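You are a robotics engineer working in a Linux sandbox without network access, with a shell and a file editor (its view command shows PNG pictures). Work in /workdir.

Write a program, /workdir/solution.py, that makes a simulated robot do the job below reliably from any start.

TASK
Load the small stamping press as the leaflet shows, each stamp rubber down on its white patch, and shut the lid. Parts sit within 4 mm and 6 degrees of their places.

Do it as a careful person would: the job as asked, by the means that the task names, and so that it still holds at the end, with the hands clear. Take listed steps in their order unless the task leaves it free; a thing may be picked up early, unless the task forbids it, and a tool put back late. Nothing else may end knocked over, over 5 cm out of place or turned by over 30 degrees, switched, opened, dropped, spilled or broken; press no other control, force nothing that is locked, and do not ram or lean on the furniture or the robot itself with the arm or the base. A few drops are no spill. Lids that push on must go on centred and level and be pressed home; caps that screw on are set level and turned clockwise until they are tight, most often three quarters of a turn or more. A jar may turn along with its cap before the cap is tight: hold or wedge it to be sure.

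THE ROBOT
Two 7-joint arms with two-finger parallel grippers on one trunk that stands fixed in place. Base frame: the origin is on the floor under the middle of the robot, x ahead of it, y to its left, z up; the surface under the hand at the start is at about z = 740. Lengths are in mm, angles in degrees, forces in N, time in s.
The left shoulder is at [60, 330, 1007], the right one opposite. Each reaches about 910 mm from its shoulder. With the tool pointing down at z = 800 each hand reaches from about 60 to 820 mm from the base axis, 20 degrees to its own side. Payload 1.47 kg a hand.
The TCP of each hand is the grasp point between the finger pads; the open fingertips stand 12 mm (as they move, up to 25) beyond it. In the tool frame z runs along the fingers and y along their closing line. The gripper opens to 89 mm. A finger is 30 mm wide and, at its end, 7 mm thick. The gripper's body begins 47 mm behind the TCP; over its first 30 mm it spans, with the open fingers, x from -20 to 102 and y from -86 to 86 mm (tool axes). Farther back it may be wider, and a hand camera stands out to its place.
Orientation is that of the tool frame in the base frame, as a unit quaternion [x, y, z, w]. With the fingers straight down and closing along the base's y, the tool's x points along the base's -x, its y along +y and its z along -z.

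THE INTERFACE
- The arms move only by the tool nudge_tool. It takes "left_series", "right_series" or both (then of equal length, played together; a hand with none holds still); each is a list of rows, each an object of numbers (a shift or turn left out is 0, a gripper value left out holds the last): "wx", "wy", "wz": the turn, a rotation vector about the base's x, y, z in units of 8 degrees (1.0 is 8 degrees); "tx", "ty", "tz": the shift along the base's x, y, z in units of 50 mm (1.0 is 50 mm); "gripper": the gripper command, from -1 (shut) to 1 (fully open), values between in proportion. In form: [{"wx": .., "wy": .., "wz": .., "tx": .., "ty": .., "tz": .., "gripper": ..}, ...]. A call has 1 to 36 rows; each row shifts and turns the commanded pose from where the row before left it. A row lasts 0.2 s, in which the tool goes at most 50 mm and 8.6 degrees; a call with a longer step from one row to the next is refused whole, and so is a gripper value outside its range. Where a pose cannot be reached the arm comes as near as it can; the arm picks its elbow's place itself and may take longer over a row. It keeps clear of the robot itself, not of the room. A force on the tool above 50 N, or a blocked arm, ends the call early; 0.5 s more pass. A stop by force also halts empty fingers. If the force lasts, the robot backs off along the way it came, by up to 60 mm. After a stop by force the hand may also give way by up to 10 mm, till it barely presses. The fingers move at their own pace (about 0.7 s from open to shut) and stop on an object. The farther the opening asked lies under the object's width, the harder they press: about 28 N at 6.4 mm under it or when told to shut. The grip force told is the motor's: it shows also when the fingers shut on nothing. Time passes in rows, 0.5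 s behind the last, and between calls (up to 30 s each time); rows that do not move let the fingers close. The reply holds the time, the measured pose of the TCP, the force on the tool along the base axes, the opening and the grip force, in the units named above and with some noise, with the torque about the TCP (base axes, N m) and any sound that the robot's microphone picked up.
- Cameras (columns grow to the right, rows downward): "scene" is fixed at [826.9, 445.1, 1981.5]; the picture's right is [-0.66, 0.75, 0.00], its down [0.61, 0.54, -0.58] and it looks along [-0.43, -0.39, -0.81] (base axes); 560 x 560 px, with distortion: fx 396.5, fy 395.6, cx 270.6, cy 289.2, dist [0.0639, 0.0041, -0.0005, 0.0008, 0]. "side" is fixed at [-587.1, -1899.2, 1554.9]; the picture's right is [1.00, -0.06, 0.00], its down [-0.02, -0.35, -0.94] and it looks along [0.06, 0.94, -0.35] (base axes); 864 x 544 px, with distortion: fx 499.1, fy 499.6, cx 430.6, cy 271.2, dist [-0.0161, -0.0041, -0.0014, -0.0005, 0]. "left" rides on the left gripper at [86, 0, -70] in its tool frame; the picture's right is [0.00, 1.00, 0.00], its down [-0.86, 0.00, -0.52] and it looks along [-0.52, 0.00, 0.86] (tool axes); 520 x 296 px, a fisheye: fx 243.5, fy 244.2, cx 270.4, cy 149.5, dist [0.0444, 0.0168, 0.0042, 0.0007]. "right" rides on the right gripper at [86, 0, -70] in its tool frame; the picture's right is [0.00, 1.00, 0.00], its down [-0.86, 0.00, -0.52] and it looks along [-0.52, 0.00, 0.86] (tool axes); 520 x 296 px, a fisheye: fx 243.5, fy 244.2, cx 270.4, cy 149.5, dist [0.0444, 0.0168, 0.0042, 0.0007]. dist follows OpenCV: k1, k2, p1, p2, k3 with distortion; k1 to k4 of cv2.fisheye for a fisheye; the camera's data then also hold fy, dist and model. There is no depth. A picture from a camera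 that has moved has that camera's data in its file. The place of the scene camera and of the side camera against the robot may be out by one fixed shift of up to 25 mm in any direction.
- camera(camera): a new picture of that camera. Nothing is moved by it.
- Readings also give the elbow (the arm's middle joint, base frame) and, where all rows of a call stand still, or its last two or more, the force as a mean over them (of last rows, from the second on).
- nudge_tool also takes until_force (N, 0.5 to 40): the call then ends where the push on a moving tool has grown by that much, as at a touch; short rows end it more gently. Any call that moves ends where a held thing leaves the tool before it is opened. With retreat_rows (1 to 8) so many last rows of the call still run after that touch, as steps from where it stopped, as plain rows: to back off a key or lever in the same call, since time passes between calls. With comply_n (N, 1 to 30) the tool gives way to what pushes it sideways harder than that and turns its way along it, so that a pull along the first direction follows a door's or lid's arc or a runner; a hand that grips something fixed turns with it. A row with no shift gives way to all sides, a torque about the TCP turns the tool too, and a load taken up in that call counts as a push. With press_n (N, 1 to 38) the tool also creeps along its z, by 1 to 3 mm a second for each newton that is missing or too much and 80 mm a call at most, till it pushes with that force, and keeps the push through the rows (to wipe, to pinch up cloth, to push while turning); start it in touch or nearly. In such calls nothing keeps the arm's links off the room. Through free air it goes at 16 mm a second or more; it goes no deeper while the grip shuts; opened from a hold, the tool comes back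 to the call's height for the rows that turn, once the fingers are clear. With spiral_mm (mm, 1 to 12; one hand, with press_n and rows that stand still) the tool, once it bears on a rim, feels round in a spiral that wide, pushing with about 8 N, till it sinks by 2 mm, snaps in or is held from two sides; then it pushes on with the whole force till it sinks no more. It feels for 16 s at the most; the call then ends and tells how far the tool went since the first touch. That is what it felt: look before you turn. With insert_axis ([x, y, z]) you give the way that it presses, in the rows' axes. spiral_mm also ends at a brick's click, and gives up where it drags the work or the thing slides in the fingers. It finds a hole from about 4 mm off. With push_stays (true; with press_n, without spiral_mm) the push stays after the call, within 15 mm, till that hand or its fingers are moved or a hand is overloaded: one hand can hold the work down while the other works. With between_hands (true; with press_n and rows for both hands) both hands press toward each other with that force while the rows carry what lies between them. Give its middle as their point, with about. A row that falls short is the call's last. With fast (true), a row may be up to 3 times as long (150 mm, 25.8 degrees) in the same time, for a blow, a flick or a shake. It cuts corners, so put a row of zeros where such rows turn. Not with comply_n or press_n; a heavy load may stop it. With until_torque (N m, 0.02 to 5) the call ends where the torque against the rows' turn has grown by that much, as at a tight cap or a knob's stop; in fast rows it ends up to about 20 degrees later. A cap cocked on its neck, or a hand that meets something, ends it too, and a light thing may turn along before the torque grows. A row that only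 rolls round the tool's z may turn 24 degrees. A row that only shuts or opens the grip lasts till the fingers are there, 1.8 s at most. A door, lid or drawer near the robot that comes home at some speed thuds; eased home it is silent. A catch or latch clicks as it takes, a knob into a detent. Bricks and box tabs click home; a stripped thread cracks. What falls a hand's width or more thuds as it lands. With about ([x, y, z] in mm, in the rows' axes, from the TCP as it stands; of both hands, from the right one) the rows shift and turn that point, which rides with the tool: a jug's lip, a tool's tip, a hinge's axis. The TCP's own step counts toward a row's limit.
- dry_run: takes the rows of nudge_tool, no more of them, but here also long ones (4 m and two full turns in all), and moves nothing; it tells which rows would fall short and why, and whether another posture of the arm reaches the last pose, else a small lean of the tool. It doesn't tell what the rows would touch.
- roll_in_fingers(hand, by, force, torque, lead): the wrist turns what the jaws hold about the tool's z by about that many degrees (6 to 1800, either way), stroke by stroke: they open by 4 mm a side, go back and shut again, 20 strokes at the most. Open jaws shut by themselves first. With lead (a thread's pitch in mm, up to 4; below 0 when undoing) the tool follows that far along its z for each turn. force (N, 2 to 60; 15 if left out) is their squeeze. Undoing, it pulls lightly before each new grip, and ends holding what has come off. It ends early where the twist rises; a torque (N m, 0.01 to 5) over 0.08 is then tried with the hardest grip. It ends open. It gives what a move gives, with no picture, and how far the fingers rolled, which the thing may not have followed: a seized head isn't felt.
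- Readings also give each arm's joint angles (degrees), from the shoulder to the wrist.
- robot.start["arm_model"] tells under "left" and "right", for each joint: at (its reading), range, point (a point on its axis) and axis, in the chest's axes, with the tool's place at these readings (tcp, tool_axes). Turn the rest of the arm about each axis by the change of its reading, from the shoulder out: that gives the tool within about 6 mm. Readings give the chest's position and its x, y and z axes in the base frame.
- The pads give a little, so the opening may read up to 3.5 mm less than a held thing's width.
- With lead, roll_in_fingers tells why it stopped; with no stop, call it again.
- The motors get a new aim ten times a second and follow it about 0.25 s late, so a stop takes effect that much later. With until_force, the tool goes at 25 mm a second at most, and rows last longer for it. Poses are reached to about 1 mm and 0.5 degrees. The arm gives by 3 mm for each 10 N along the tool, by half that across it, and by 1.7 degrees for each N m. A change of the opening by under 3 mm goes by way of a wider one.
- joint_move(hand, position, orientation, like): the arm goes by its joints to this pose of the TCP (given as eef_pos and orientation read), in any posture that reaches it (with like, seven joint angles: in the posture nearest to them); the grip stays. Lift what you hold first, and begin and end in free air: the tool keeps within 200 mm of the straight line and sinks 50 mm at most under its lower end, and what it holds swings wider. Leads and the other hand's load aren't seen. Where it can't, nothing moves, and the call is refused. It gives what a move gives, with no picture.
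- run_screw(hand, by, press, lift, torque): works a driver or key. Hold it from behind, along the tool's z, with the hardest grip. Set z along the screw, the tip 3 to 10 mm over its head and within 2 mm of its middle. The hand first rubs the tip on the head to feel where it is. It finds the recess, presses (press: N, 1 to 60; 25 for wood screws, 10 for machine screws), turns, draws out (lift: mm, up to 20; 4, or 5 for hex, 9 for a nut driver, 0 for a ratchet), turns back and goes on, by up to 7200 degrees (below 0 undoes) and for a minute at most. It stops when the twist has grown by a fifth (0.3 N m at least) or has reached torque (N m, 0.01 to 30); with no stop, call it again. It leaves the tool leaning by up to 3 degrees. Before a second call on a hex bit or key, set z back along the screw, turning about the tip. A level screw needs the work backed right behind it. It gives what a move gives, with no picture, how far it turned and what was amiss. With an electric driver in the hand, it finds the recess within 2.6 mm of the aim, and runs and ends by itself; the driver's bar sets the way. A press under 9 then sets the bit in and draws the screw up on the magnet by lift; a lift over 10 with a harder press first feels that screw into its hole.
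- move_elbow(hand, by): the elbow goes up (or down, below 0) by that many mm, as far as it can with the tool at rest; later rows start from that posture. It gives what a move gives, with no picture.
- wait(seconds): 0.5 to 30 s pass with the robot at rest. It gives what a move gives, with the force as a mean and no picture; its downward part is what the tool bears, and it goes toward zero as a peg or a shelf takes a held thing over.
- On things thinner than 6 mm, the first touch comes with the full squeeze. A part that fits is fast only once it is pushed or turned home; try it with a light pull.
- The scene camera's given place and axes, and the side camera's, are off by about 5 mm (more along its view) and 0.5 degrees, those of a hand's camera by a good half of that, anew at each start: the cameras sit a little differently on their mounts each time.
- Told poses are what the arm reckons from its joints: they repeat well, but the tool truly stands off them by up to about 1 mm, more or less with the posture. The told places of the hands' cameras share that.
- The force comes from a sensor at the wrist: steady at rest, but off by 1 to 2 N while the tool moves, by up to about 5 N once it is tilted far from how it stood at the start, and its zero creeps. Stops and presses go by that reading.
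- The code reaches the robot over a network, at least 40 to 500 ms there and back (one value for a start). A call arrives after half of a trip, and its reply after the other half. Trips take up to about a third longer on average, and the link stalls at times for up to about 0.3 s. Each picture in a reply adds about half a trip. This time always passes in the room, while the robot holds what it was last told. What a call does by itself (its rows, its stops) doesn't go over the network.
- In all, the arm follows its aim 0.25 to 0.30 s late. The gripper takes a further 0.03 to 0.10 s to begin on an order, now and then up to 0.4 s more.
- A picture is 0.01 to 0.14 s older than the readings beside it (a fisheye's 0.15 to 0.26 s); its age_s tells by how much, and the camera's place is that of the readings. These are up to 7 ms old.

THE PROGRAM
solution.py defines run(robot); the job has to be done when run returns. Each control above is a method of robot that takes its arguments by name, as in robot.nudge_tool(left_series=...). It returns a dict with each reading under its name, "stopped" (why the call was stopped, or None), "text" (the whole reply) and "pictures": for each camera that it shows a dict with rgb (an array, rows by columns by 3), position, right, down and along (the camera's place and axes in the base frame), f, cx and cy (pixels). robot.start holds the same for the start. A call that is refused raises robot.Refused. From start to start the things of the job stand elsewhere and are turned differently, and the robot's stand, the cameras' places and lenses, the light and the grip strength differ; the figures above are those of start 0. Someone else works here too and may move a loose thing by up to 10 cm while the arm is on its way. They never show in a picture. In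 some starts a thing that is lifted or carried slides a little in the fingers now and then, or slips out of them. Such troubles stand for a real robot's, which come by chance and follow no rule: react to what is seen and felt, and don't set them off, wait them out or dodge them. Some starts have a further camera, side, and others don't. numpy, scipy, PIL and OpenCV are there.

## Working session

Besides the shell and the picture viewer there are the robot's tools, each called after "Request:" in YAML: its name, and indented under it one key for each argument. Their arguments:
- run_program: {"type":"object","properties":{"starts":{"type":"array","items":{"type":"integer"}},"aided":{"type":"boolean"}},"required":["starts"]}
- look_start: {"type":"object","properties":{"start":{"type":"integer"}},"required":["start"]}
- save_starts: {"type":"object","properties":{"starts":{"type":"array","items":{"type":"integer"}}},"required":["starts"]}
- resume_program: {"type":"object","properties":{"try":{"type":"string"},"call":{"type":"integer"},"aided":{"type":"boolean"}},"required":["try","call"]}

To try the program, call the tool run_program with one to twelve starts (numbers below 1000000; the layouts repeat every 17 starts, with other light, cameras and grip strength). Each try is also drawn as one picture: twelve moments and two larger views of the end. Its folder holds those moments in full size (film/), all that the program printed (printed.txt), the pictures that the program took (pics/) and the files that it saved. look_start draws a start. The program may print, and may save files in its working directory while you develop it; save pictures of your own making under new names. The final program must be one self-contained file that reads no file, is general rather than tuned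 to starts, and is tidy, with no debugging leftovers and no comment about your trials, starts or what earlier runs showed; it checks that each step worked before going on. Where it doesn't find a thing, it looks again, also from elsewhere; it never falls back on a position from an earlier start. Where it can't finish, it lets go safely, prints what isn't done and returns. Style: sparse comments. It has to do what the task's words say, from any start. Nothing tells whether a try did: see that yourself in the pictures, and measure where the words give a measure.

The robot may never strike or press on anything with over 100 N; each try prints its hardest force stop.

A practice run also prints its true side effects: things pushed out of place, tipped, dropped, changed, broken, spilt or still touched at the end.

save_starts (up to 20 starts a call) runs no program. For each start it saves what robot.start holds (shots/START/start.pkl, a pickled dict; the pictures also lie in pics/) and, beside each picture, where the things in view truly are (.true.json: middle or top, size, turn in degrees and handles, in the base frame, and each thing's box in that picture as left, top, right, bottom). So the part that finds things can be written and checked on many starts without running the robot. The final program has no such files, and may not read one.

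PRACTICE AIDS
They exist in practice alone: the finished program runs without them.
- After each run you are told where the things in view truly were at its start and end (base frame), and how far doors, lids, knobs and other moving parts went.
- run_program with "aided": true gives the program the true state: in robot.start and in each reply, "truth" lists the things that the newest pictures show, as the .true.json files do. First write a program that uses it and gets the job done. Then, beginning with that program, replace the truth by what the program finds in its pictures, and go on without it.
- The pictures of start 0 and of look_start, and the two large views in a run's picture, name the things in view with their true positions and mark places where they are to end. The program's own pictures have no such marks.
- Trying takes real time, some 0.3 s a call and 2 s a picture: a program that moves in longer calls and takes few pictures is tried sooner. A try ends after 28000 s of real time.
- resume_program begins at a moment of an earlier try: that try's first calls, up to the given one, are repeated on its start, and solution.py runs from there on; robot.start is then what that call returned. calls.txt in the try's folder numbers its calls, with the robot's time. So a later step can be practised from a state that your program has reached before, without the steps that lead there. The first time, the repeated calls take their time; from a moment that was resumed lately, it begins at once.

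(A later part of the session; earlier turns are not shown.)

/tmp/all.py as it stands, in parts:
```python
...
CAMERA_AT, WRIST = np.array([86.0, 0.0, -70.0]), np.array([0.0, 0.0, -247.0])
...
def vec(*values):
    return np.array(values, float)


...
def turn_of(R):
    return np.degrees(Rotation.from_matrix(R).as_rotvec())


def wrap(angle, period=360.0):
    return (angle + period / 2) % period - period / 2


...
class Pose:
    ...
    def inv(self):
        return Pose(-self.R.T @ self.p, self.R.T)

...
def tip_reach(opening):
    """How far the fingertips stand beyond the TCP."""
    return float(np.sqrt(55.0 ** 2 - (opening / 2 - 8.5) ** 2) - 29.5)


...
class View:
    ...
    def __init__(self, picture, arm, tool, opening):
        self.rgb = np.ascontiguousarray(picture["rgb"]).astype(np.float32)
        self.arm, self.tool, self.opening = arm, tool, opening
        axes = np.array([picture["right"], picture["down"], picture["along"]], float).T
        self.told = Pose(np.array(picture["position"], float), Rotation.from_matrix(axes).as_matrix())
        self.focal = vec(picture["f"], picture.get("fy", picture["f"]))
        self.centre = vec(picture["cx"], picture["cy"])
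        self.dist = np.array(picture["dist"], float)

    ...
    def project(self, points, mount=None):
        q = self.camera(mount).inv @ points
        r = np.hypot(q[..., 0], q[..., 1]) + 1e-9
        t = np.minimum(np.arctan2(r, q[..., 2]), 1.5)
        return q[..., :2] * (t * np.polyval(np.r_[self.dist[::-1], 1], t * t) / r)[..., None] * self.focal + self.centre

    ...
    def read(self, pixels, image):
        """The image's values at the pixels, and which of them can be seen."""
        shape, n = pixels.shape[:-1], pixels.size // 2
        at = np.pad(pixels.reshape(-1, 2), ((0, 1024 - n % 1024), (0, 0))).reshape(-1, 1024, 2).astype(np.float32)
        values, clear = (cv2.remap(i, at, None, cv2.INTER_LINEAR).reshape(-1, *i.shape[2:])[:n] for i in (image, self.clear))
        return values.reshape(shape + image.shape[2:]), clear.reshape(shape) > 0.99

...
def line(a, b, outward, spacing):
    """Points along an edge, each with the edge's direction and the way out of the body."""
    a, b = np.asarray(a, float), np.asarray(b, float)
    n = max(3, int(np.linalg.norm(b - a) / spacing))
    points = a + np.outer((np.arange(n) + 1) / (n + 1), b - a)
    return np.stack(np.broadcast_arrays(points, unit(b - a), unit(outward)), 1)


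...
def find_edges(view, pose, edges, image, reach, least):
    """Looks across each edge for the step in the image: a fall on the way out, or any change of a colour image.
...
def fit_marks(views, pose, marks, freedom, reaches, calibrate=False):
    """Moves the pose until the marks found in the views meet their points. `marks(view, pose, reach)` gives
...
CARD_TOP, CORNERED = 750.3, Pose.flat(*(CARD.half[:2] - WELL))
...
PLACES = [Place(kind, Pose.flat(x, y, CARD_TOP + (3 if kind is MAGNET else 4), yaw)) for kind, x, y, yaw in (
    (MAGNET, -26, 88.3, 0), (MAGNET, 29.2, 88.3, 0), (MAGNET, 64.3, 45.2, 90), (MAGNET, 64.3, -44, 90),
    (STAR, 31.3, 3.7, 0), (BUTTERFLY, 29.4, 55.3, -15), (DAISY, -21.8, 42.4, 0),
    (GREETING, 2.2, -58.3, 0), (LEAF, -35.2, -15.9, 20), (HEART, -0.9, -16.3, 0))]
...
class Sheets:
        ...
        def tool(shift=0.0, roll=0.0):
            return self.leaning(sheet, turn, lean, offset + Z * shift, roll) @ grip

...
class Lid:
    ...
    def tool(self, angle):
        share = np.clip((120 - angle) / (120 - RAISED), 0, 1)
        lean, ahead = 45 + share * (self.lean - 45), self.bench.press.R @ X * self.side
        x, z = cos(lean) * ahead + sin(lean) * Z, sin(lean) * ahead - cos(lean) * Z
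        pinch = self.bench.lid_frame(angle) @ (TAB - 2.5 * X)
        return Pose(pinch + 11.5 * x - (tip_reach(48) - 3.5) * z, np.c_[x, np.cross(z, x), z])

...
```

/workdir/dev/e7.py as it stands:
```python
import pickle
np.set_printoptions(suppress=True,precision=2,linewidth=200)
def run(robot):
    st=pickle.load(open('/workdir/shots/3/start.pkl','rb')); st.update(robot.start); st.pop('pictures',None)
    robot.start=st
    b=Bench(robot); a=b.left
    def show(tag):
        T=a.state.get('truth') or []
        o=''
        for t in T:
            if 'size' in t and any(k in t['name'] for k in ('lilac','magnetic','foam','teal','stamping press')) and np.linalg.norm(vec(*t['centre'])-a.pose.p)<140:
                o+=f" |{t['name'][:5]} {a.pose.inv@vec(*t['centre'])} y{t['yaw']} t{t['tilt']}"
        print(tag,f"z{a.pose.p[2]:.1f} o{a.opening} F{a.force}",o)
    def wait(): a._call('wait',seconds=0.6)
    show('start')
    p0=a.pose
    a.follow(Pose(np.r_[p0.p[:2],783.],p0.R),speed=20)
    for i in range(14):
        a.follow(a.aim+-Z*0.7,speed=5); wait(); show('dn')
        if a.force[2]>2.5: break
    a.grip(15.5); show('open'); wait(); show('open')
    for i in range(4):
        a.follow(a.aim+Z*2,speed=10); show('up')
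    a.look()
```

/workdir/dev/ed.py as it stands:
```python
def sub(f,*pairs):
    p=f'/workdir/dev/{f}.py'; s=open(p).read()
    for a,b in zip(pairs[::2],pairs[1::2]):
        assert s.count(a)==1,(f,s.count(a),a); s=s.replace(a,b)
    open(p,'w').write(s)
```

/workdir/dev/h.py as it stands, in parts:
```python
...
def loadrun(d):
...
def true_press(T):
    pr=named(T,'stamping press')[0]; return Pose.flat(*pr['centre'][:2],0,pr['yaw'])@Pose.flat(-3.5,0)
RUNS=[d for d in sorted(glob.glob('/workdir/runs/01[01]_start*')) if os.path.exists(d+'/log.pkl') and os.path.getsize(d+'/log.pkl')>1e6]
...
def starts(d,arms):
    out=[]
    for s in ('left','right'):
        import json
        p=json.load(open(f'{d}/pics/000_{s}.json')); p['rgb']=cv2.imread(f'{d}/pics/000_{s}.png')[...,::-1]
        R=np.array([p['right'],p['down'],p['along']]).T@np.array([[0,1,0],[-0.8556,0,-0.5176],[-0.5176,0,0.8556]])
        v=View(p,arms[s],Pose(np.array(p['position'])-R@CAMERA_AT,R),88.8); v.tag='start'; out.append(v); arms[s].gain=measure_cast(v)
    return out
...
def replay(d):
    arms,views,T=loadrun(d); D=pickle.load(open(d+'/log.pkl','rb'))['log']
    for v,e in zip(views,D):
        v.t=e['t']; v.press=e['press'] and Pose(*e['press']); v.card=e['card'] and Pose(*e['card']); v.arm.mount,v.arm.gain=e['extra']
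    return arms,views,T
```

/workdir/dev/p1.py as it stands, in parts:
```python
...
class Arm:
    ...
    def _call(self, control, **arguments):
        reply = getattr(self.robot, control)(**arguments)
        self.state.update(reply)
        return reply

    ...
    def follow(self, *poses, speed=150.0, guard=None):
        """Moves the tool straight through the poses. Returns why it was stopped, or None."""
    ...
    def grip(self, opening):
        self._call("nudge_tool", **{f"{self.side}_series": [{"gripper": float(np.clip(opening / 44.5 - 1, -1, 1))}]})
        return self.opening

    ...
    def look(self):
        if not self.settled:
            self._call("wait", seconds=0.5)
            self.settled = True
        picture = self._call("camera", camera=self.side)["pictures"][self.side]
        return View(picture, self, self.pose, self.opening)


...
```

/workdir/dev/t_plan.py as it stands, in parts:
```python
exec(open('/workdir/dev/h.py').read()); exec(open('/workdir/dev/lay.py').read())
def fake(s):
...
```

View /workdir/v/a.png

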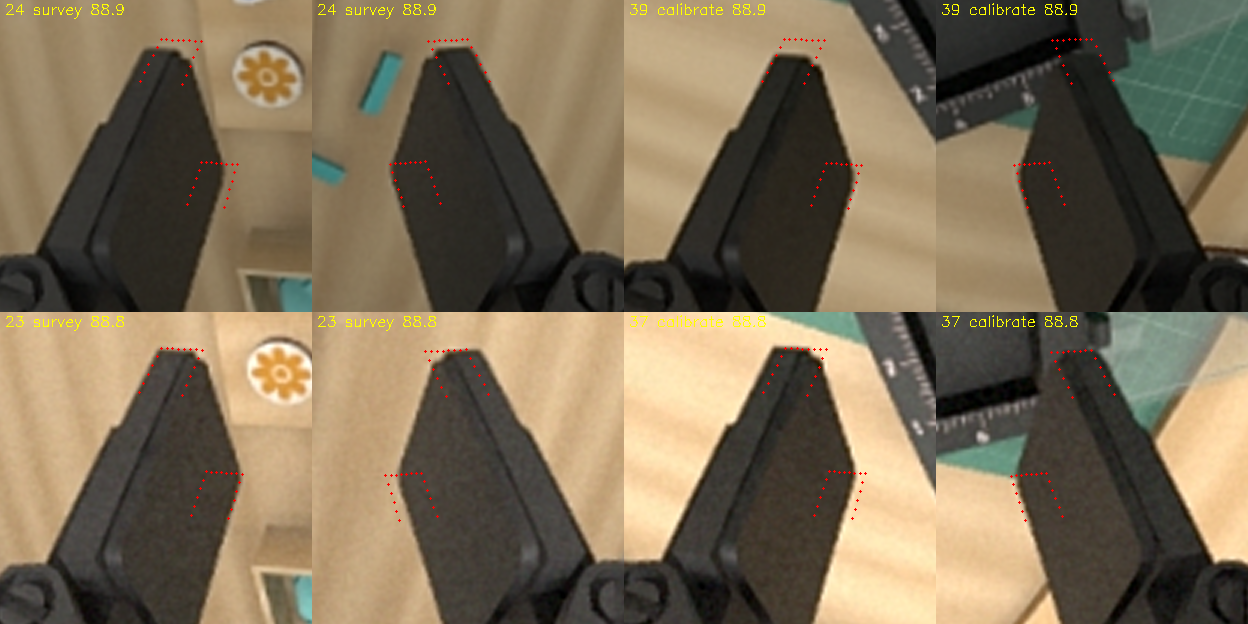

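```bash
cd /workdir && cat > /tmp/a.py <<'E'
exec(open('/workdir/dev/h.py').read())
def finger_edges(o):
    tip=tip_reach(o); E=[]
    for s in (-1,1):
        out=s*(o/2+7)
        E+=[line((15,s*(o/2+2),tip),(15,out,tip),Z,1.5),line((15,out,tip),(15,out,tip-14),s*Y,3),line((12,s*o/2,tip),(-12,s*o/2,tip),Z,4),line((-15,s*o/2,tip-5),(-15,s*o/2,tip-30),-X,4)]
    return E
for d in ('runs/014_start37','runs/014_start17'):
    arms,views,T=replay(d)
    for side in ('left','right'):
      arms[side].mount=np.zeros(6)
      for v in [v for v in views if v.opening>88 and v.arm.side==side][:9]:
        v.__dict__['clear']=np.ones(v.rgb.shape[:2],np.float32)
        o=[]
        for e in finger_edges(v.opening):
            p,px,n,_=find_edges(v,v.tool,e,-v.rgb.mean(2),8,12)
            o.append(np.median(((px-v.project(v.tool@p))*n).sum(1)) if len(p)>1 else np.nan)
        print(side,round(v.t),v.tag,v.opening,np.array(o),(v.tool.inv@v.told).p,v.project(v.tool@vec(15,-50,12)))
E
python3 /tmp/a.py
```

```text
left 0 survey 88.9 [-5.42 -3.28 -0.39  1.9  -5.33 -4.19  1.15  3.19] [ 84.86   0.08 -69.77] [163.14 187.72]
left 24 survey 88.9 [-3.62  0.71 -2.68 -1.35 -3.44 -4.54  2.86  4.22] [ 86.23  -1.37 -70.09] [166.29 189.52]
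left 30 survey 88.9 [-3.1  -3.62  2.    3.32 -2.96  0.63 -1.91 -1.08] [ 86.75   1.28 -69.87] [161.31 189.95]
left 39 calibrate 88.9 [-5.84 -2.74 -1.17  1.27   nan -0.22  1.2   3.64] [ 85.04  -0.31 -69.98] [163.88 187.29]
left 43 calibrate 88.9 [-2.84  0.63 -2.14 -1.31 -2.96 -3.88  2.61  3.69] [ 86.69  -1.12 -69.68] [165.8  190.38]
left 47 calibrate 88.9 [-1.79 -0.59 -0.04  0.45 -2.   -0.77  0.42  0.83] [ 87.26   0.15 -69.87] [163.89 191.29]
left 51 calibrate 88.9 [-2.86 -3.47  1.96  2.98 -2.73  0.35 -1.46 -0.79] [ 86.72   1.47 -69.7 ] [161.46 190.26]
left 366 close_views 88.9 [-4.87 -0.78 -2.18 -0.17 -4.48 -4.51  1.96  3.8 ] [ 85.74  -1.   -70.25] [165.34 188.33]
left 368 close_views 88.9 [-4.02 -0.22 -2.14 -0.66 -3.92 -4.91  2.91  4.29] [ 85.76  -1.31 -69.75] [165.57 189.1 ]
right 0 survey 88.9 [ 0.24  5.07  6.12 -4.86 -0.91 -3.01  3.43  3.86] [ 85.66  -0.6  -68.87] [164.09 190.31]
right 8 survey 88.9 [-0.29  2.65 -1.75 -2.38 -1.43 -0.89  0.98  1.61] [ 85.63   0.51 -68.99] [161.79 189.62]
right 11 survey 88.9 [-0.55  2.87 -2.21 -2.59 -1.82 -1.4   1.24  2.13] [ 85.55   0.31 -69.11] [162.22 189.25]
right 17 survey 88.9 [ 1.09  6.25 -3.99 -5.37 -0.08 -2.15  3.24  3.51] [ 86.42  -0.78 -69.13] [164.81 191.26]
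right 62 calibrate 88.9 [ 1.17  5.98 -3.76 -5.37  0.1  -1.76  3.12  3.16] [ 86.55  -0.83 -68.95] [164.45 191.28]
right 66 calibrate 88.9 [ 2.02  4.85 -2.01 -3.91  1.36  0.22  1.79  1.3 ] [ 86.83   0.17 -68.76] [162.81 191.93]
right 71 calibrate 88.9 [-0.91  2.59 -1.74 -2.01 -1.31 -0.52  0.71  1.2 ] [ 85.78   0.69 -69.12] [161.84 189.31]
right 75 calibrate 88.9 [-1.31  3.25 -3.07 -3.13 -2.4  -2.87  2.17  3.37] [ 85.12  -0.2  -69.14] [163.   188.69]
right 81 see 88.9 [-0.35  2.94 -1.99 -2.39 -1.27 -0.33  0.56  1.25] [ 85.88   0.49 -69.4 ] [162.11 189.6 ]
left 0 survey 88.8 [-2.4   1.91 -2.31 -1.01 -1.15  3.02 -2.2  -1.65] [ 87.66  -0.32 -70.08] [165.35 191.56]
left 23 survey 88.8 [-3.2  -2.07  0.94  2.96 -2.51  5.1  -5.25 -4.49] [ 87.02   1.51 -69.81] [161.48 190.47]
left 29 survey 88.8 [-5.44  0.93 -3.63 -0.73 -4.9  -1.3  -1.1   1.42] [ 85.74  -1.32 -70.09] [165.9  188.43]
left 37 calibrate 88.8 [-2.37  1.07 -1.58 -0.31 -1.99  2.95 -2.1  -1.95] [ 87.33  -0.08 -69.95] [164.48 191.45]
left 41 calibrate 88.8 [-3.75 -2.08  0.25  2.64 -3.15  3.96 -4.63 -3.37] [ 86.43   1.23 -70.  ] [161.96 189.71]
left 45 calibrate 88.8 [-6.71 -2.91 -0.98  2.69 -6.24  0.49 -3.58 -0.72] [ 84.83   0.31 -70.15] [162.54 186.96]
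left 49 calibrate 88.8 [-5.4   0.84 -3.32 -0.99 -4.89 -1.96 -0.65  1.9 ] [ 85.57  -1.36 -69.62] [165.74 188.52]
right 0 survey 88.8 [-3.76  7.67 -7.55 -8.15 -1.44   nan  0.56   nan] [ 87.4    0.03 -68.7 ] [163.36 192.8 ]
right 7 survey 88.8 [-6.49  7.85   nan   nan   nan   nan   nan   nan] [ 86.15  -1.08 -68.97] [164.77 190.75]
right 10 survey 88.8 [-5.58  7.72   nan   nan   nan   nan   nan   nan] [ 86.42  -0.79 -68.41] [164.23 191.46]
right 15 survey 88.8 [-4.46  4.51 -6.91 -5.87   nan   nan  6.86   nan] [ 85.81   0.59 -69.26] [161.61 189.84]
right 58 calibrate 88.8 [-3.98  4.   -6.21 -5.45   nan   nan  6.98   nan] [ 85.89   1.13 -68.85] [160.85 190.18]
right 62 calibrate 88.8 [-7.34  5.74 -8.17 -7.47  2.84   nan   nan   nan] [ 85.3   -0.19 -69.  ] [163.08 189.58]
right 66 calibrate 88.8 [-5.47  7.49   nan   nan   nan   nan   nan   nan] [ 85.89  -1.03 -68.91] [164.67 190.28]
right 70 calibrate 88.8 [-4.84  7.42 -8.13   nan   nan   nan   nan   nan] [ 86.9   -0.05 -68.92] [163.56 191.9 ]
right 75 see 88.8 [-5.96  7.96   nan   nan   nan   nan   nan   nan] [ 86.17  -0.96 -68.57] [164.62 191.33]
```

```bash
cd /workdir && cat > /tmp/a.py <<'E'
exec(open('/workdir/dev/h.py').read())
for d in ['runs/014_start37','runs/014_start17']+RUNS:
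    arms,views,T=loadrun(d)
    for side in ('left','right'):
        vs=[v for v in views if v.arm.side==side]
        A=np.concatenate([np.c_[np.eye(3),v.tool.R] for v in vs]); y=np.concatenate([v.told.p-v.tool@CAMERA_AT for v in vs])
        x=np.linalg.lstsq(np.r_[A,0.05*np.eye(6)[3:]],np.r_[y,0,0,0],rcond=None)[0]; r=(y-A@x).reshape(-1,3)
        W=np.array([turn_of(v.tool.R.T@v.told.R@(vs[0].tool.R.T@vs[0].told.R).T) for v in vs])
        print(d[-8:],side,len(vs),'base',x[:3],'tool',x[3:],'res',r.std(0),np.abs(r).max().round(2),'rot',W.std(0))
E
python3 /tmp/a.py
```

```text
_start37 left 78 base [1.27 0.09 0.33] tool [ 0.27 -0.02  0.44] res [0.2  0.17 0.17] 0.56 rot [0.04 0.04 0.04]
_start37 right 24 base [ 0.68 -0.39 -1.05] tool [ 0.24 -0.06 -0.07] res [0.18 0.17 0.2 ] 0.48 rot [0.05 0.04 0.04]
_start17 left 186 base [-1.36 -0.49 -0.2 ] tool [ 0.25  0.01 -0.09] res [0.18 0.18 0.17] 0.6 rot [0.04 0.05 0.04]
_start17 right 27 base [-0.88  0.16 -1.15] tool [ 0.34 -0.07  0.04] res [0.15 0.15 0.17] 0.35 rot [0.06 0.04 0.05]
_start11 left 6 base [-1.23 -0.18  0.11] tool [0.18 0.07 0.15] res [0.12 0.07 0.07] 0.2 rot [0.08 0.08 0.05]
_start11 right 6 base [-0.61  0.26 -1.09] tool [ 0.3  -0.11 -0.08] res [0.04 0.1  0.11] 0.18 rot [0.07 0.08 0.04]
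0_start2 left 6 base [-0.03  1.54 -0.91] tool [ 0.36  0.08 -0.78] res [0.15 0.14 0.17] 0.25 rot [0.04 0.06 0.04]
0_start2 right 6 base [ 0.39  0.94 -1.01] tool [ 0.16 -0.03  0.17] res [0.12 0.2  0.15] 0.33 rot [0.05 0.06 0.03]
_start22 left 20 base [ 0.91  0.15 -0.02] tool [0.26 0.03 0.06] res [0.16 0.15 0.19] 0.42 rot [0.04 0.05 0.06]
_start22 right 9 base [ 0.5  -0.19 -0.86] tool [ 0.22 -0.17 -0.08] res [0.17 0.1  0.16] 0.29 rot [0.03 0.06 0.03]
_start24 left 20 base [ 1.07 -0.29  0.12] tool [0.26 0.02 0.2 ] res [0.11 0.17 0.14] 0.35 rot [0.06 0.05 0.05]
_start24 right 9 base [ 0.47 -0.49 -0.41] tool [0.22 0.01 0.5 ] res [0.18 0.24 0.11] 0.44 rot [0.05 0.05 0.03]
_start27 left 20 base [ 1.3  -0.14  0.24] tool [ 0.22 -0.03  0.23] res [0.15 0.17 0.12] 0.39 rot [0.05 0.05 0.04]
_start27 right 9 base [ 0.55 -0.56 -1.24] tool [ 0.36  0.01 -0.11] res [0.08 0.09 0.13] 0.25 rot [0.04 0.06 0.03]
_start30 left 20 base [ 0.64 -1.21 -0.54] tool [ 0.23  0.02 -0.51] res [0.17 0.14 0.15] 0.35 rot [0.05 0.06 0.03]
_start30 right 9 base [-0.05 -0.78 -1.63] tool [ 0.32 -0.11 -0.61] res [0.23 0.1  0.19] 0.45 rot [0.07 0.05 0.06]
_start32 left 20 base [-0.29 -1.47  0.26] tool [ 0.24 -0.12  0.33] res [0.15 0.14 0.17] 0.4 rot [0.05 0.04 0.04]
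_start32 right 9 base [-0.57 -0.56 -0.85] tool [ 0.14 -0.12  0.29] res [0.11 0.14 0.11] 0.25 rot [0.05 0.04 0.02]
```

```bash
cd /workdir && cat > /tmp/a.py <<'E'
exec(open('/workdir/dev/h.py').read())
for d in ['runs/014_start37','runs/014_start17']:
    arms,views,T=loadrun(d)
    vs=[v for v in views if v.arm.side=='left']
    b=np.mean([v.told.p-v.tool@(CAMERA_AT+(.25,0,0)) for v in vs],0); print(b)
    for i,v in enumerate(vs):
        if v.tag=='shift':
            t=min([t for t in v.truth if 'size' in t],key=lambda t:np.linalg.norm(v.tool.inv@vec(*t['centre'])-(0,0,23)))
            u=vs[i-1]; s=min([s for s in u.truth if s['name']==t['name']],key=lambda t:np.linalg.norm(u.tool.inv@vec(*t['centre'])-(0,0,63)))
            print(t['name'][:8],'told',(u.tool.inv@vec(*s['centre']))[:2],(v.tool.inv@vec(*t['centre']))[:2],' with b',((u.tool+b).inv@vec(*s['centre']))[:2],((v.tool+b).inv@vec(*t['centre']))[:2])
E
python3 /tmp/a.py
```

```text
[ 1.29  0.09 -0.1 ]
teal mag told [0.09 1.22] [0.04 0.52]  with b [0.51 2.45] [-0.71  1.58]
teal mag told [-1.14  2.17] [-1.42  0.93]  with b [-1.9   3.22] [-2.22  1.95]
teal mag told [-0.82  0.47] [-0.7   0.75]  with b [-1.62  1.5 ] [-1.56  1.72]
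teal mag told [-1.7   1.25] [-0.98  0.46]  with b [-2.5   2.27] [-1.83  1.44]
teal mag told [-0.78  1.26] [-1.98  0.41]  with b [-1.85  1.98] [-2.84  1.38]
[-1.36 -0.48 -0.12]
teal mag told [-1.27  0.73] [-2.84  1.09]  with b [-2.71  0.64] [-2.55 -0.33]
teal mag told [-16.28   0.43] [-6.43  0.36]  with b [-15.19  -0.51] [-6.1  -1.05]
teal mag told [-8.15 -0.56] [-10.28   0.44]  with b [-8.99 -1.73] [-9.97 -0.98]
teal mag told [-11.86  -0.1 ] [-4.11  0.01]  with b [-12.97  -0.94] [-5.52 -0.32]
star rub told [2.4  0.49] [ 3.59 -0.55]  with b [3.84 0.45] [ 2.34 -1.28]
star rub told [ 0.51 -1.14] [ 0.4  -0.36]  with b [-0.73 -1.88] [-0.84 -1.1 ]
butterfl told [0.2  0.92] [-0.54  1.18]  with b [0.68 2.28] [-0.61 -0.26]
daisy ru told [ 1.2  -0.47] [3.43 0.11]  with b [ 2.57 -0.94] [ 2.02 -0.2 ]
daisy ru told [0.59 1.12] [0.32 0.49]  with b [-0.82  0.82] [-1.09  0.19]
greeting told [-0.48  1.01] [0.02 1.26]  with b [-0.01  2.37] [ 0.33 -0.15]
leaf rub told [ 1.33 -0.7 ] [3.18 0.25]  with b [ 2.54 -1.48] [ 1.8 -0.2]
leaf rub told [8.15 0.37] [8.27 0.75]  with b [ 7.18 -0.7 ] [ 7.27 -0.29]
heart ru told [0.02 0.2 ] [0.17 1.02]  with b [0.49 1.57] [ 0.47 -0.39]
heart ru told [-0.73 -0.48] [-0.49  0.47]  with b [-0.43 -1.89] [-0.19 -0.95]
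teal mag told [-0.34  1.42] [-0.31  0.47]  with b [-1.75  1.1 ] [-1.72  0.15]
teal mag told [-0.87  0.13] [-1.71  0.56]  with b [-2.29 -0.16] [-3.12  0.24]
teal mag told [-0.86  0.  ] [-1.27  0.57]  with b [-2.27 -0.29] [-2.68  0.26]
teal mag told [-0.82 -0.81] [-1.8   0.55]  with b [-2.23 -1.12] [-3.22  0.25]
teal mag told [-0.8   0.08] [-0.6   0.37]  with b [-2.22 -0.23] [-2.02  0.08]
teal mag told [-0.76  0.41] [-0.68  0.68]  with b [-2.17  0.11] [-2.09  0.38]
teal mag told [-0.97  0.39] [-1.63  0.16]  with b [-2.38  0.09] [-3.04 -0.15]
teal mag told [-0.09  0.89] [-1.36  0.29]  with b [-1.5   0.57] [-2.78  0.  ]
teal mag told [-0.81  0.99] [-0.82  1.  ]  with b [-2.21  0.67] [-2.23  0.71]
teal mag told [-0.32  1.03] [-2.16  0.2 ]  with b [-1.73  0.71] [-3.58 -0.07]
teal mag told [-1.   -0.44] [-1.11  0.43]  with b [-2.41 -0.76] [-2.53  0.15]
teal mag told [-0.4   0.39] [-1.14  0.57]  with b [-1.81  0.08] [-2.56  0.29]
```

```bash
cd /workdir && python3 - <<'E'
exec(open('dev/ed.py').read())
sub('p1','self.told = Pose(np.array(picture["position"], float), Rotation.from_matrix(axes).as_matrix())','self.told = Pose(tool @ CAMERA_AT, Rotation.from_matrix(axes).as_matrix())')
E
cat > /tmp/a.py <<'E'
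exec(open('/workdir/dev/h.py').read())
def finger_edges(o):
    tip=tip_reach(o); E=[]
    for s in (-1,1):
        out=s*(o/2+7)
        E+=[line((15,s*(o/2+2.5),tip),(15,out-s*.5,tip),Z,1.5),line((15,out,tip),(15,out,tip-14),s*Y,3),line((12,s*o/2,tip),(-12,s*o/2,tip),Z,4),line((-15,s*o/2,tip-5),(-15,s*o/2,tip-30),-X,4)]
    return E
R=[]
for d in ['runs/014_start37','runs/014_start17']+RUNS:
    arms,views,T=loadrun(d); S=starts(d,arms)
    P=true_press(T)
    for side in ('left','right'):
      vs=[v for v in views if v.arm.side==side and v.tag in('press','calibrate') and v.opening>88][:4]
      if len(vs)<3: vs=[v for v in views if v.arm.side==side and v.opening>88][:6]
      pose,share=fit_marks(vs,P,press_marks,(20,20,0,0,0,5),(12,8,4,2,2),True)
      O=[]
      for v in vs:
        v.__dict__['clear']=np.ones(v.rgb.shape[:2],np.float32)
        o=[]
        for e in finger_edges(v.opening):
            p,px,n,_=find_edges(v,v.tool,e,-v.rgb.mean(2),7,12)
            o.append(np.median(((px-v.project(v.tool@p))*n).sum(1)) if len(p)>1 else np.nan)
        O.append(o)
      R.append(np.nanmedian(O,0)); print(d[-7:],side[0],len(vs),round(share,2),(pose.p-P.p)[:2],arms[side].mount,R[-1])
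print(np.nanmean(R,0),np.nanstd(R,0))
E
python3 /tmp/a.py 2>&1 | grep -v Warn
```

```text
start37 l 4 0.97 [0.82 0.63] [-0.13 -0.01 -4.5   0.48  0.21  0.06] [-3.69  1.35 -2.81 -0.76 -4.01  1.43 -2.72 -0.55]
start37 r 4 0.98 [ 1.01 -0.62] [ 0.26  0.64 -0.73  0.11  0.27  0.04] [-2.01  2.61 -2.7  -2.01 -3.44  0.13 -1.33  0.87]
start17 l 4 0.96 [ 1.65 -0.02] [-1.82 -0.88 -0.09  0.06  0.43  0.1 ] [-2.37  2.24 -2.47 -1.67 -2.46  0.56 -0.86  0.25]
start17 r 4 0.97 [ 1.33 -0.47] [ 3.75 -2.26 -2.82 -0.07  0.35 -0.03] [-1.73  2.49 -2.48 -2.1  -2.86  0.86 -1.56 -0.12]
start11 l 4 1.0 [-0.9 -0.2] [ 0.63  4.05  2.23  0.09 -0.01 -0.1 ] [-3.9   0.53 -2.61 -0.28 -4.17  1.23 -2.82 -0.85]
start11 r 4 1.0 [-0.1   0.23] [-0.76 -0.66 -2.78  0.21  0.25 -0.23] [-3.23  0.34 -1.26  0.38 -1.42  1.71 -1.92 -1.32]
_start2 l 4 0.97 [-0.27  0.7 ] [-1.25 -0.31 -3.77 -0.23  0.32 -0.14] [-2.91  0.94 -1.84 -0.37 -3.08  1.35 -2.1  -0.62]
_start2 r 4 0.98 [-0.82  0.02] [-1.72 -0.62 -0.03  0.07  0.18 -0.03] [-3.21  1.1  -1.69 -0.46 -3.41  1.68 -2.76 -0.98]
start22 l 4 0.95 [-0.51  0.06] [-0.56  0.42 -2.38 -0.09  0.11  0.11] [-2.94  1.   -1.75 -0.58 -2.89  1.89 -2.51 -1.35]
start22 r 4 0.95 [-0.86  0.21] [-0.96 -0.58 -6.05 -0.17  0.34 -0.13] [-3.29  1.36 -2.42 -0.82 -1.48  1.57 -2.61 -1.13]
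start24 l 4 0.99 [0.27 0.02] [-0.99 -2.38 -0.41 -0.36 -0.02  0.04] [-2.97  0.63 -1.54 -0.1  -2.45  2.22 -2.68 -1.54]
start24 r 4 0.98 [ 0.32 -0.8 ] [ 3.2   0.39 -5.99 -0.15 -0.04 -0.06] [-4.88 -0.34 -2.11  0.81 -3.77  1.36 -2.67 -1.38]
start27 l 4 0.94 [-0.02 -0.43] [ 0.45 -0.03 -0.05 -0.16  0.26 -0.22] [-2.95  0.94 -1.96 -0.29 -2.12  1.84 -2.11 -1.32]
start27 r 4 0.92 [0.21 1.14] [-1.54 -2.43  1.65  0.02  0.11 -0.16] [-2.19  1.73 -2.05 -1.04 -2.15  1.7  -2.31 -1.28]
start30 l 4 0.97 [-0.95 -0.17] [ 1.6  -3.08 -0.03 -0.04  0.41  0.07] [-3.83  0.96 -2.57 -0.8  -4.8   0.47 -2.19  0.15]
start30 r 4 0.99 [-0.69  0.36] [-1.93  0.36  3.75 -0.42 -0.2   0.23] [-2.03  2.22 -2.27 -1.45 -2.91  1.6  -2.49 -0.71]
start32 l 4 0.94 [0.32 0.83] [-2.12  0.53  0.26  0.22  0.02  0.09] [-1.65  2.28 -2.3  -1.65 -2.47  0.56 -0.96  0.36]
start32 r 4 0.97 [0.23 0.2 ] [-1.55 -0.18 -4.7  -0.21  0.29 -0.06] [-1.52  1.82 -1.64 -0.93 -1.69  2.17 -2.26 -1.42]
[-2.85  1.34 -2.14 -0.78 -2.87  1.35 -2.16 -0.72] [0.88 0.8  0.43 0.76 0.92 0.59 0.59 0.71]
```

```bash
cd /workdir && cat > /tmp/a.py <<'E'
exec(open('/workdir/dev/h.py').read())
arms,views,T=replay('runs/014_start17')
P=true_press(T); last={}
for v in views:
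    o=''
    for t in v.truth or []:
        if 'size' not in t: continue
        p=P.inv@vec(*t['centre'])
        if abs(p[0])<80 and abs(p[1])<100 and p[2]<765 and any(k in t['name'] for k in('magnet','lilac','foam','stamping')):
            k=t['name'][:5]+(str(np.argmin([np.linalg.norm((p-(CORNERED@pl.pose).p)[:2]) for pl in PLACES[:4]])) if 'teal' in t['name'] else '')
            val=(tuple(t['centre']),t['yaw'],t['tilt'])
            if last.get(k)!=val: o+=f" |{k} {p.round(1)} y{wrap(t['yaw']-P.yaw):.0f} t{t['tilt']}"
            last[k]=val
    if o and v.t>350: print(round(v.t),v.tag,o)
E
python3 /tmp/a.py | cut -c1-260
```

```text
354 look_over  |lilac [-18.2 -15.9 750. ] y0 t0
368 look_over  |lilac [-17.9 -17.3 750. ] y0 t0
432 fill  |teal 0 [-41.9  70.8 753. ] y-180 t0
471 fill  |teal 1 [ 11.1  70.7 753. ] y-180 t0
516 fill  |teal 2 [ 47.1  28.2 753. ] y-90 t0 |lilac [-18.4 -18.1 750. ] y0 t0
557 fill  |teal 2 [ 47.9  27.7 753. ] y-90 t0 |teal 0 [-40.5  71.1 753. ] y-180 t0 |teal 3 [ 44.8 -65.9 754. ] y-90 t5 |teal 1 [ 12.5  71.  753. ] y-180 t0 |lilac [-17.9 -17.3 750. ] y0 t0 |magne [  0.4   0.7 749. ] y0 t0
702 fill  |teal 1 [ 14.3  75.8 753. ] y-180 t0
1028 shift  |lilac [-18.2 -15.9 750. ] y0 t0
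1094 close_views  |small [  3.5   0.  749. ] y-1 t0 |teal 2 [ 46.5  27.4 753. ] y-91 t0 |teal 0 [-41.   70.3 753. ] y-180 t0 |teal 3 [ 44.8 -65.9 754. ] y-91 t4 |teal 1 [ 14.   77.2 753. ] y-180 t0 |lilac [-18.4 -18.1 750. ] y-1 t0 |magne [ -1.    0.4 749. ] y
1115 shift  |teal 2 [ 47.4  26.8 753. ] y-91 t0 |teal 0 [-41.9  70.8 753. ] y-180 t0 |magne [ -0.1  -0.1 749. ] y-1 t0
1126 fill  |teal 1 [ 11.7  71.6 753. ] y-180 t0
1148 shift  |small [  3.2   1.4 749. ] y-1 t0 |teal 2 [ 46.2  28.7 753. ] y-91 t0 |teal 0 [-41.5  75.3 753. ] y179 t0 |teal 1 [ 10.8  72.1 753. ] y-180 t0 |lilac [-18.2 -15.9 750. ] y-1 t0 |magne [ -1.3   1.8 749. ] y-1 t0 |thick [ -0.4   1.3 746. ] y-1 t0
1163 look_over  |teal 2 [ 46.5  27.4 753. ] y-91 t0 |teal 0 [-41.1  73.9 753. ] y179 t0 |teal 3 [ 45.2 -67.3 753. ] y-91 t0 |teal 1 [ 11.7  71.6 753. ] y-180 t0 |magne [ -1.    0.4 749. ] y-1 t0
1189 shift  |teal 2 [ 47.9  27.7 753. ] y-91 t0 |teal 0 [-41.1  73.9 753. ] y-180 t0 |lilac [-17.4 -16.4 750. ] y-1 t0 |magne [  0.4   0.7 749. ] y0 t0
1205 look_over  |teal 3 [ 44.3 -66.8 753. ] y-90 t0 |magne [  0.4   0.7 749. ] y-1 t0
1230 shift  |teal 1 [ 12.5  71.  753. ] y-180 t0 |lilac [-18.2 -15.9 750. ] y-1 t0
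1246 look_over  |teal 0 [-40.6  74.7 753. ] y-180 t0
1286 look_over  |teal 3 [ 44.3 -66.8 753. ] y-91 t0 |teal 1 [ 13.   71.9 753. ] y-180 t0
1309 shift  |teal 2 [ 47.1  28.2 753. ] y-91 t0 |teal 0 [-41.1  73.9 753. ] y-180 t0 |teal 1 [ 11.7  71.6 753. ] y-180 t0 |magne [ -0.4   1.3 749. ] y-1 t0
1325 look_over  |teal 3 [ 45.2 -67.3 753. ] y-91 t0 |lilac [-17.4 -16.4 750. ] y-1 t0
1348 shift  |teal 2 [ 46.2  28.7 753. ] y-91 t0 |teal 0 [-41.5  75.3 753. ] y-180 t0 |teal 1 [ 11.3  72.9 753. ] y-180 t0 |lilac [-17.7 -15.1 750. ] y-1 t0 |magne [ -1.3   1.8 749. ] y-1 t0 |thick [  0.1   2.1 746. ] y-1 t0
1363 look_over  |teal 2 [ 47.1  28.2 753. ] y-91 t0 |teal 3 [ 45.2 -67.3 753. ] y-90 t0 |magne [ -0.4   1.3 749. ] y-1 t0
1387 shift  |teal 2 [ 47.1  28.2 753. ] y-90 t0 |magne [ -0.4   1.3 749. ] y0 t0
1402 look_over  |small [  4.    0.8 749. ] y0 t0 |teal 2 [ 48.4  28.5 753. ] y-91 t0 |teal 0 [-40.1  75.6 753. ] y-180 t0 |teal 1 [ 12.7  73.2 753. ] y-180 t0 |lilac [-18.2 -15.9 754. ] y0 t4 |magne [  1.    1.6 749. ] y0 t0
1454 close_views  |small [  3.7   2.2 749. ] y0 t0 |teal 2 [ 48.1  29.9 753. ] y-91 t0 |teal 3 [ 44.6 -68.2 753. ] y-90 t0 |lilac [-19.1 -15.4 754. ] y-1 t4 |magne [  1.5   2.4 749. ] y0 t0
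1475 shift  |teal 2 [ 47.6  29.  753. ] y-90 t0 |teal 0 [-41.5  75.3 753. ] y-180 t0 |teal 1 [ 11.3  72.9 753. ] y-180 t0 |magne [  0.1   2.1 749. ] y0 t0
1490 look_over  |teal 3 [ 43.3 -68.5 753. ] y-90 t0 |teal 1 [ 12.2  72.4 753. ] y-180 t0
1538 shift  |teal 2 [ 46.7  29.6 753. ] y-91 t0 |teal 0 [-40.9  76.1 753. ] y-180 t0 |teal 1 [ 11.9  73.8 753. ] y-180 t0 |lilac [-19.9 -14.8 754. ] y-1 t4 |magne [ -0.7   2.6 749. ] y0 t0
1553 look_over  |teal 3 [ 44.1 -69.  753. ] y-90 t0
1661 shift  |teal 2 [ 46.7  29.6 753. ] y-90 t0 |teal 0 [-41.5  75.3 753. ] y-180 t0 |teal 1 [ 11.3  72.9 753. ] y-180 t0
```

```bash
cd /workdir && grep -n -A8 -B3 " 427\.\| 426\." runs/014_start17/calls.txt | head -30; grep -A6 -B6 " 1085\." runs/014_start17/calls.txt
```

```text
243-243 421.7 s nudge_tool
244-244 422.6 s nudge_tool
245-245 424.2 s nudge_tool
246:246 426.7 s nudge_tool
247-247 428.0 s nudge_tool
248-248 429.4 s nudge_tool
249-249 430.5 s nudge_tool
250-250 431.6 s wait
251-251 431.7 s camera
252-252 434.1 s joint_move
253-253 435.2 s wait
254-254 435.4 s camera
757 1076.6 s nudge_tool
758 1077.5 s nudge_tool
759 1078.4 s nudge_tool
760 1080.0 s nudge_tool
761 1083.5 s nudge_tool
762 1084.4 s nudge_tool
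763 1085.4 s nudge_tool
764 1086.5 s nudge_tool
765 1087.6 s nudge_tool
766 1088.6 s nudge_tool
767 1091.9 s nudge_tool
768 1092.9 s joint_move
769 1094.0 s wait
```

View /workdir/runs/014_start17/film.png

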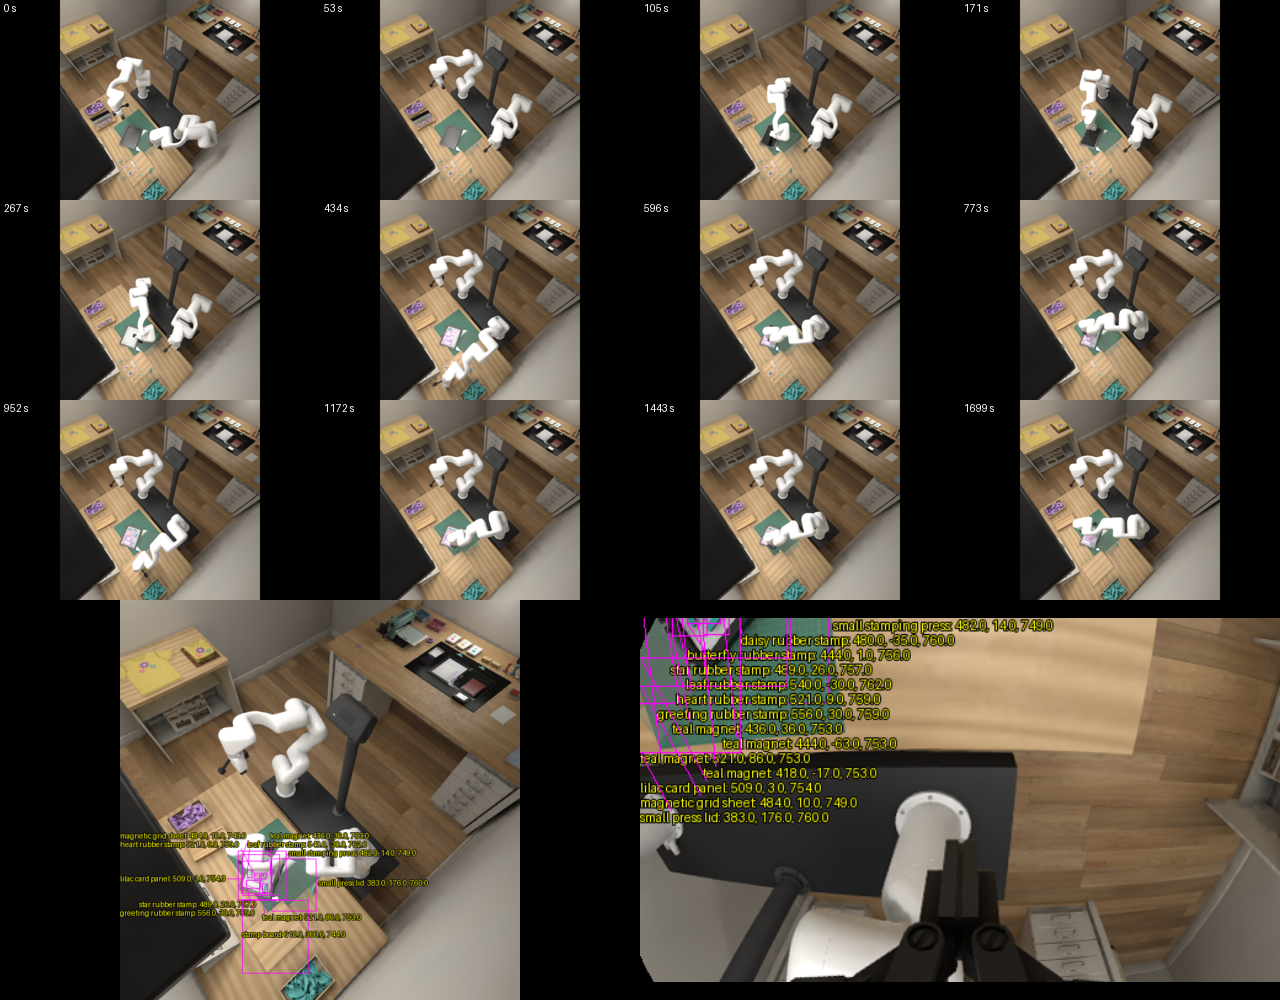

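```bash
cd /workdir && python3 - <<'E'
s=open('dev/e7.py').read()
s=s[:s.index("    show('start')")].replace("shots/3/","shots/0/").replace("""o+=f" |{t['name'][:5]} {a.pose.inv@vec(*t['centre'])} y{t['yaw']} t{t['tilt']}\"""","""o+=f" |{t['name'][:5]} {[int(c) for c in t['centre']]} t{t['tilt']}\"""")+'''    show('start'); wait(); show('w')
    for i in range(3):
        a.follow(a.aim+Z*0.5,speed=5); wait(); show('up')
    a.grip(17); show('open'); wait(); a._call('wait',seconds=5)
    a.grip(0); show('shut')
    for i in range(9):
        a.follow(a.aim+Z*(0.7 if i<5 else 2),speed=5); wait(); show('up')
'''
open('dev/e7.py','w').write(s)
E
cat dev/p1.py dev/p2a.py dev/p2.py dev/p2c.py dev/p2d.py dev/p2e.py dev/p3.py dev/e7.py > solution.py
```

```text
(no output)
```

Request:
resume_program:
  try: "014_start17"
  call: 246
  aided: true

```text
start 17: the program ran to its end; ended at 464 s after 29 calls; force stops 0; side effects: wp magnet1 is still touched; picture: runs/016_start17/film.png
truly, at the start (base frame, mm): small stamping press middle [484.0, 15.0, 749.0], turned 122.0 degrees; daisy rubber stamp middle [695.0, 362.0, 752.0], turned 90.0 degrees; butterfly rubber stamp middle [695.0, 298.0, 752.0], turned 90.0 degrees; star rubber stamp middle [697.0, 234.0, 752.0], turned 90.0 degrees; leaf rubber stamp middle [628.0, 370.0, 752.0], turned 90.0 degrees; heart rubber stamp middle [628.0, 322.0, 752.0], turned 90.0 degrees; greeting rubber stamp middle [628.0, 248.0, 752.0], turned 90.0 degrees; teal magnet middle [599.0, 461.0, 744.0], turned -16.0 degrees; teal magnet middle [710.0, 146.0, 744.0], turned -157.0 degrees; teal magnet middle [531.0, 409.0, 751.0], turned 55.0 degrees; teal magnet middle [775.0, 287.0, 744.0], turned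 -21.0 degrees; lilac card panel middle [618.0, -277.0, 803.0], turned -98.0 degrees; magnetic grid sheet middle [613.0, -316.0, 820.0], turned -98.0 degrees; thick foam pad middle [608.0, -356.0, 820.0], turned 82.0 degrees; small press lid middle [384.0, 176.0, 760.0], turned to 178.0 degrees (shut 0.0, open 178.0); sheet holder middle [613.0, -316.0, 756.0], turned -98.0 degrees
truly, at the end (base frame, mm): small stamping press middle [484.0, 15.0, 749.0], turned 122.0 degrees; daisy rubber stamp middle [695.0, 362.0, 752.0], turned 90.0 degrees; butterfly rubber stamp middle [695.0, 298.0, 752.0], turned 90.0 degrees; star rubber stamp middle [697.0, 234.0, 752.0], turned 90.0 degrees; leaf rubber stamp middle [628.0, 370.0, 752.0], turned 90.0 degrees; heart rubber stamp middle [628.0, 322.0, 752.0], turned 90.0 degrees; greeting rubber stamp middle [628.0, 248.0, 752.0], turned 90.0 degrees; teal magnet middle [599.0, 461.0, 744.0], turned -16.0 degrees; teal magnet middle [447.0, -60.0, 766.0], turned -58.0 degrees; teal magnet middle [531.0, 409.0, 751.0], turned 55.0 degrees; teal magnet middle [775.0, 287.0, 744.0], turned -21.0 degrees; lilac card panel middle [510.0, 6.0, 750.0], turned 122.0 degrees; magnetic grid sheet middle [486.0, 11.0, 749.0], turned 122.0 degrees; thick foam pad middle [485.0, 12.0, 746.0], turned 122.0 degrees; small press lid middle [384.0, 176.0, 760.0], turned to 178.0 degrees (shut 0.0, open 178.0); sheet holder middle [613.0, -316.0, 756.0], turned -98.0 degrees
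truly, parts that move: small press lid turns from 0 (shut) to 178 (open) degrees: 178 at the start, 178 to 178 on the way, 178 at the end
al  [448, -61, 753] t0 |lilac [510, 6, 750] t0 |magne [486, 11, 749] t0 |thick [485, 12, 746] t0
w z777.2 o11.9 F[ 0.6  0.4 -0.3]  |small [484, 15, 749] t0 |teal  [447, -60, 753] t0 |lilac [510, 6, 750] t0 |magne [486, 11, 749] t0 |thick [485, 12, 746] t0
up z777.2 o11.9 F[ 0.6  0.2 -0.3]  |small [484, 15, 749] t0 |teal  [447, -60, 753] t0 |lilac [510, 6, 750] t0 |magne [486, 11, 749] t0 |thick [485, 12, 746] t0
up z778.0 o11.9 F[ 0.7  0.5 -0.7]  |small [484, 15, 749] t0 |teal  [447, -60, 754] t0 |lilac [510, 6, 750] t0 |magne [486, 11, 749] t0 |thick [485, 12, 746] t0
up z778.0 o11.9 F[ 0.7  0.5 -0.9]  |small [484, 15, 749] t0 |teal  [447, -60, 754] t0 |lilac [510, 6, 750] t0 |magne [486, 11, 749] t0 |thick [485, 12, 746] t0
open z778.0 o17.3 F[ 0.9  0.2 -0.7]  |small [484, 15, 749] t0 |teal  [447, -60, 753] t0 |lilac [510, 6, 750] t0 |magne [486, 11, 749] t0 |thick [485, 12, 746] t0
shut z778.0 o11.9 F[ 1.   0.5 -0.7]  |small [484, 15, 749] t0 |teal  [447, -60, 753] t0 |lilac [510, 6, 750] t0 |magne [486, 11, 749] t0 |thick [485, 12, 746] t0
up z779.1 o11.9 F[ 0.9  0.5 -0.8]  |small [484, 15, 749] t0 |teal  [447, -60, 754] t0 |lilac [510, 6, 750] t0 |magne [486, 11, 749] t0 |thick [485, 12, 746] t0
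up z780.2 o11.9 F[ 0.8  0.6 -0.5]  |small [484, 15, 749] t0 |teal  [447, -60, 755] t0 |lilac [510, 6, 750] t0 |magne [486, 11, 749] t0 |thick [485, 12, 746] t0
up z780.2 o11.9 F[ 0.8  0.5 -0.7]  |small [484, 15, 749] t0 |teal  [447, -60, 755] t0 |lilac [510, 6, 750] t0 |magne [486, 11, 749] t0 |thick [485, 12, 746] t0
up z781.0 o11.9 F[ 0.7  0.3 -0.8]  |small [484, 15, 749] t0 |teal  [447, -60, 756] t0 |lilac [510, 6, 750] t0 |magne [486, 11, 749] t0 |thick [485, 12, 746] t0
up z781.9 o11.9 F[ 0.6  0.6 -0.7]  |small [484, 15, 749] t0 |teal  [447, -60, 757] t0 |lilac [510, 6, 750] t0 |magne [486, 11, 749] t0 |thick [485, 12, 746] t0
up z783.8 o11.9 F[ 0.8  0.3 -0.6]  |small [484, 15, 749] t0 |teal  [447, -60, 759] t0 |lilac [510, 6, 750] t0 |magne [486, 11, 749] t0 |thick [485, 12, 746] t0
up z785.9 o11.9 F[ 0.6  0.3 -0.7]  |small [484, 15, 749] t0 |teal  [447, -60, 761] t0 |lilac [510, 6, 750] t0 |magne [486, 11, 749] t0 |thick [485, 12, 746] t0
up z788.6 o11.9 F[ 0.6  0.5 -0.7]  |small [484, 15, 749] t0 |teal  [447, -60, 764] t0 |lilac [510, 6, 750] t0 |magne [486, 11, 749] t0 |thick [485, 12, 746] t0
up z790.5 o11.9 F[ 0.9  0.6 -0.9]  |small [484, 15, 749] t0 |teal  [447, -60, 766] t0 |lilac [510, 6, 750] t0 |magne [486, 11, 749] t0 |thick [485, 12, 746] t0
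```

```bash
cd /workdir && python3 - <<'E'
s=open('dev/e7.py').read()
s=s[:s.index("    show('start')")]+'''    show('start'); a.look(); z0=a.pose.p[2]
    a.follow(a.aim+Z*2,speed=15); show('up2'); a.look()
    a.grip(0); show('shut'); a.look()
    for i in range(6):
        a.follow(a.aim+Z*1.3,speed=5); wait(); show('up')
        if i in (1,3): a.look()
'''
open('dev/e7.py','w').write(s)
E
cat dev/p1.py dev/p2a.py dev/p2.py dev/p2c.py dev/p2d.py dev/p2e.py dev/p3.py dev/e7.py > solution.py
```

```text
(no output)
```

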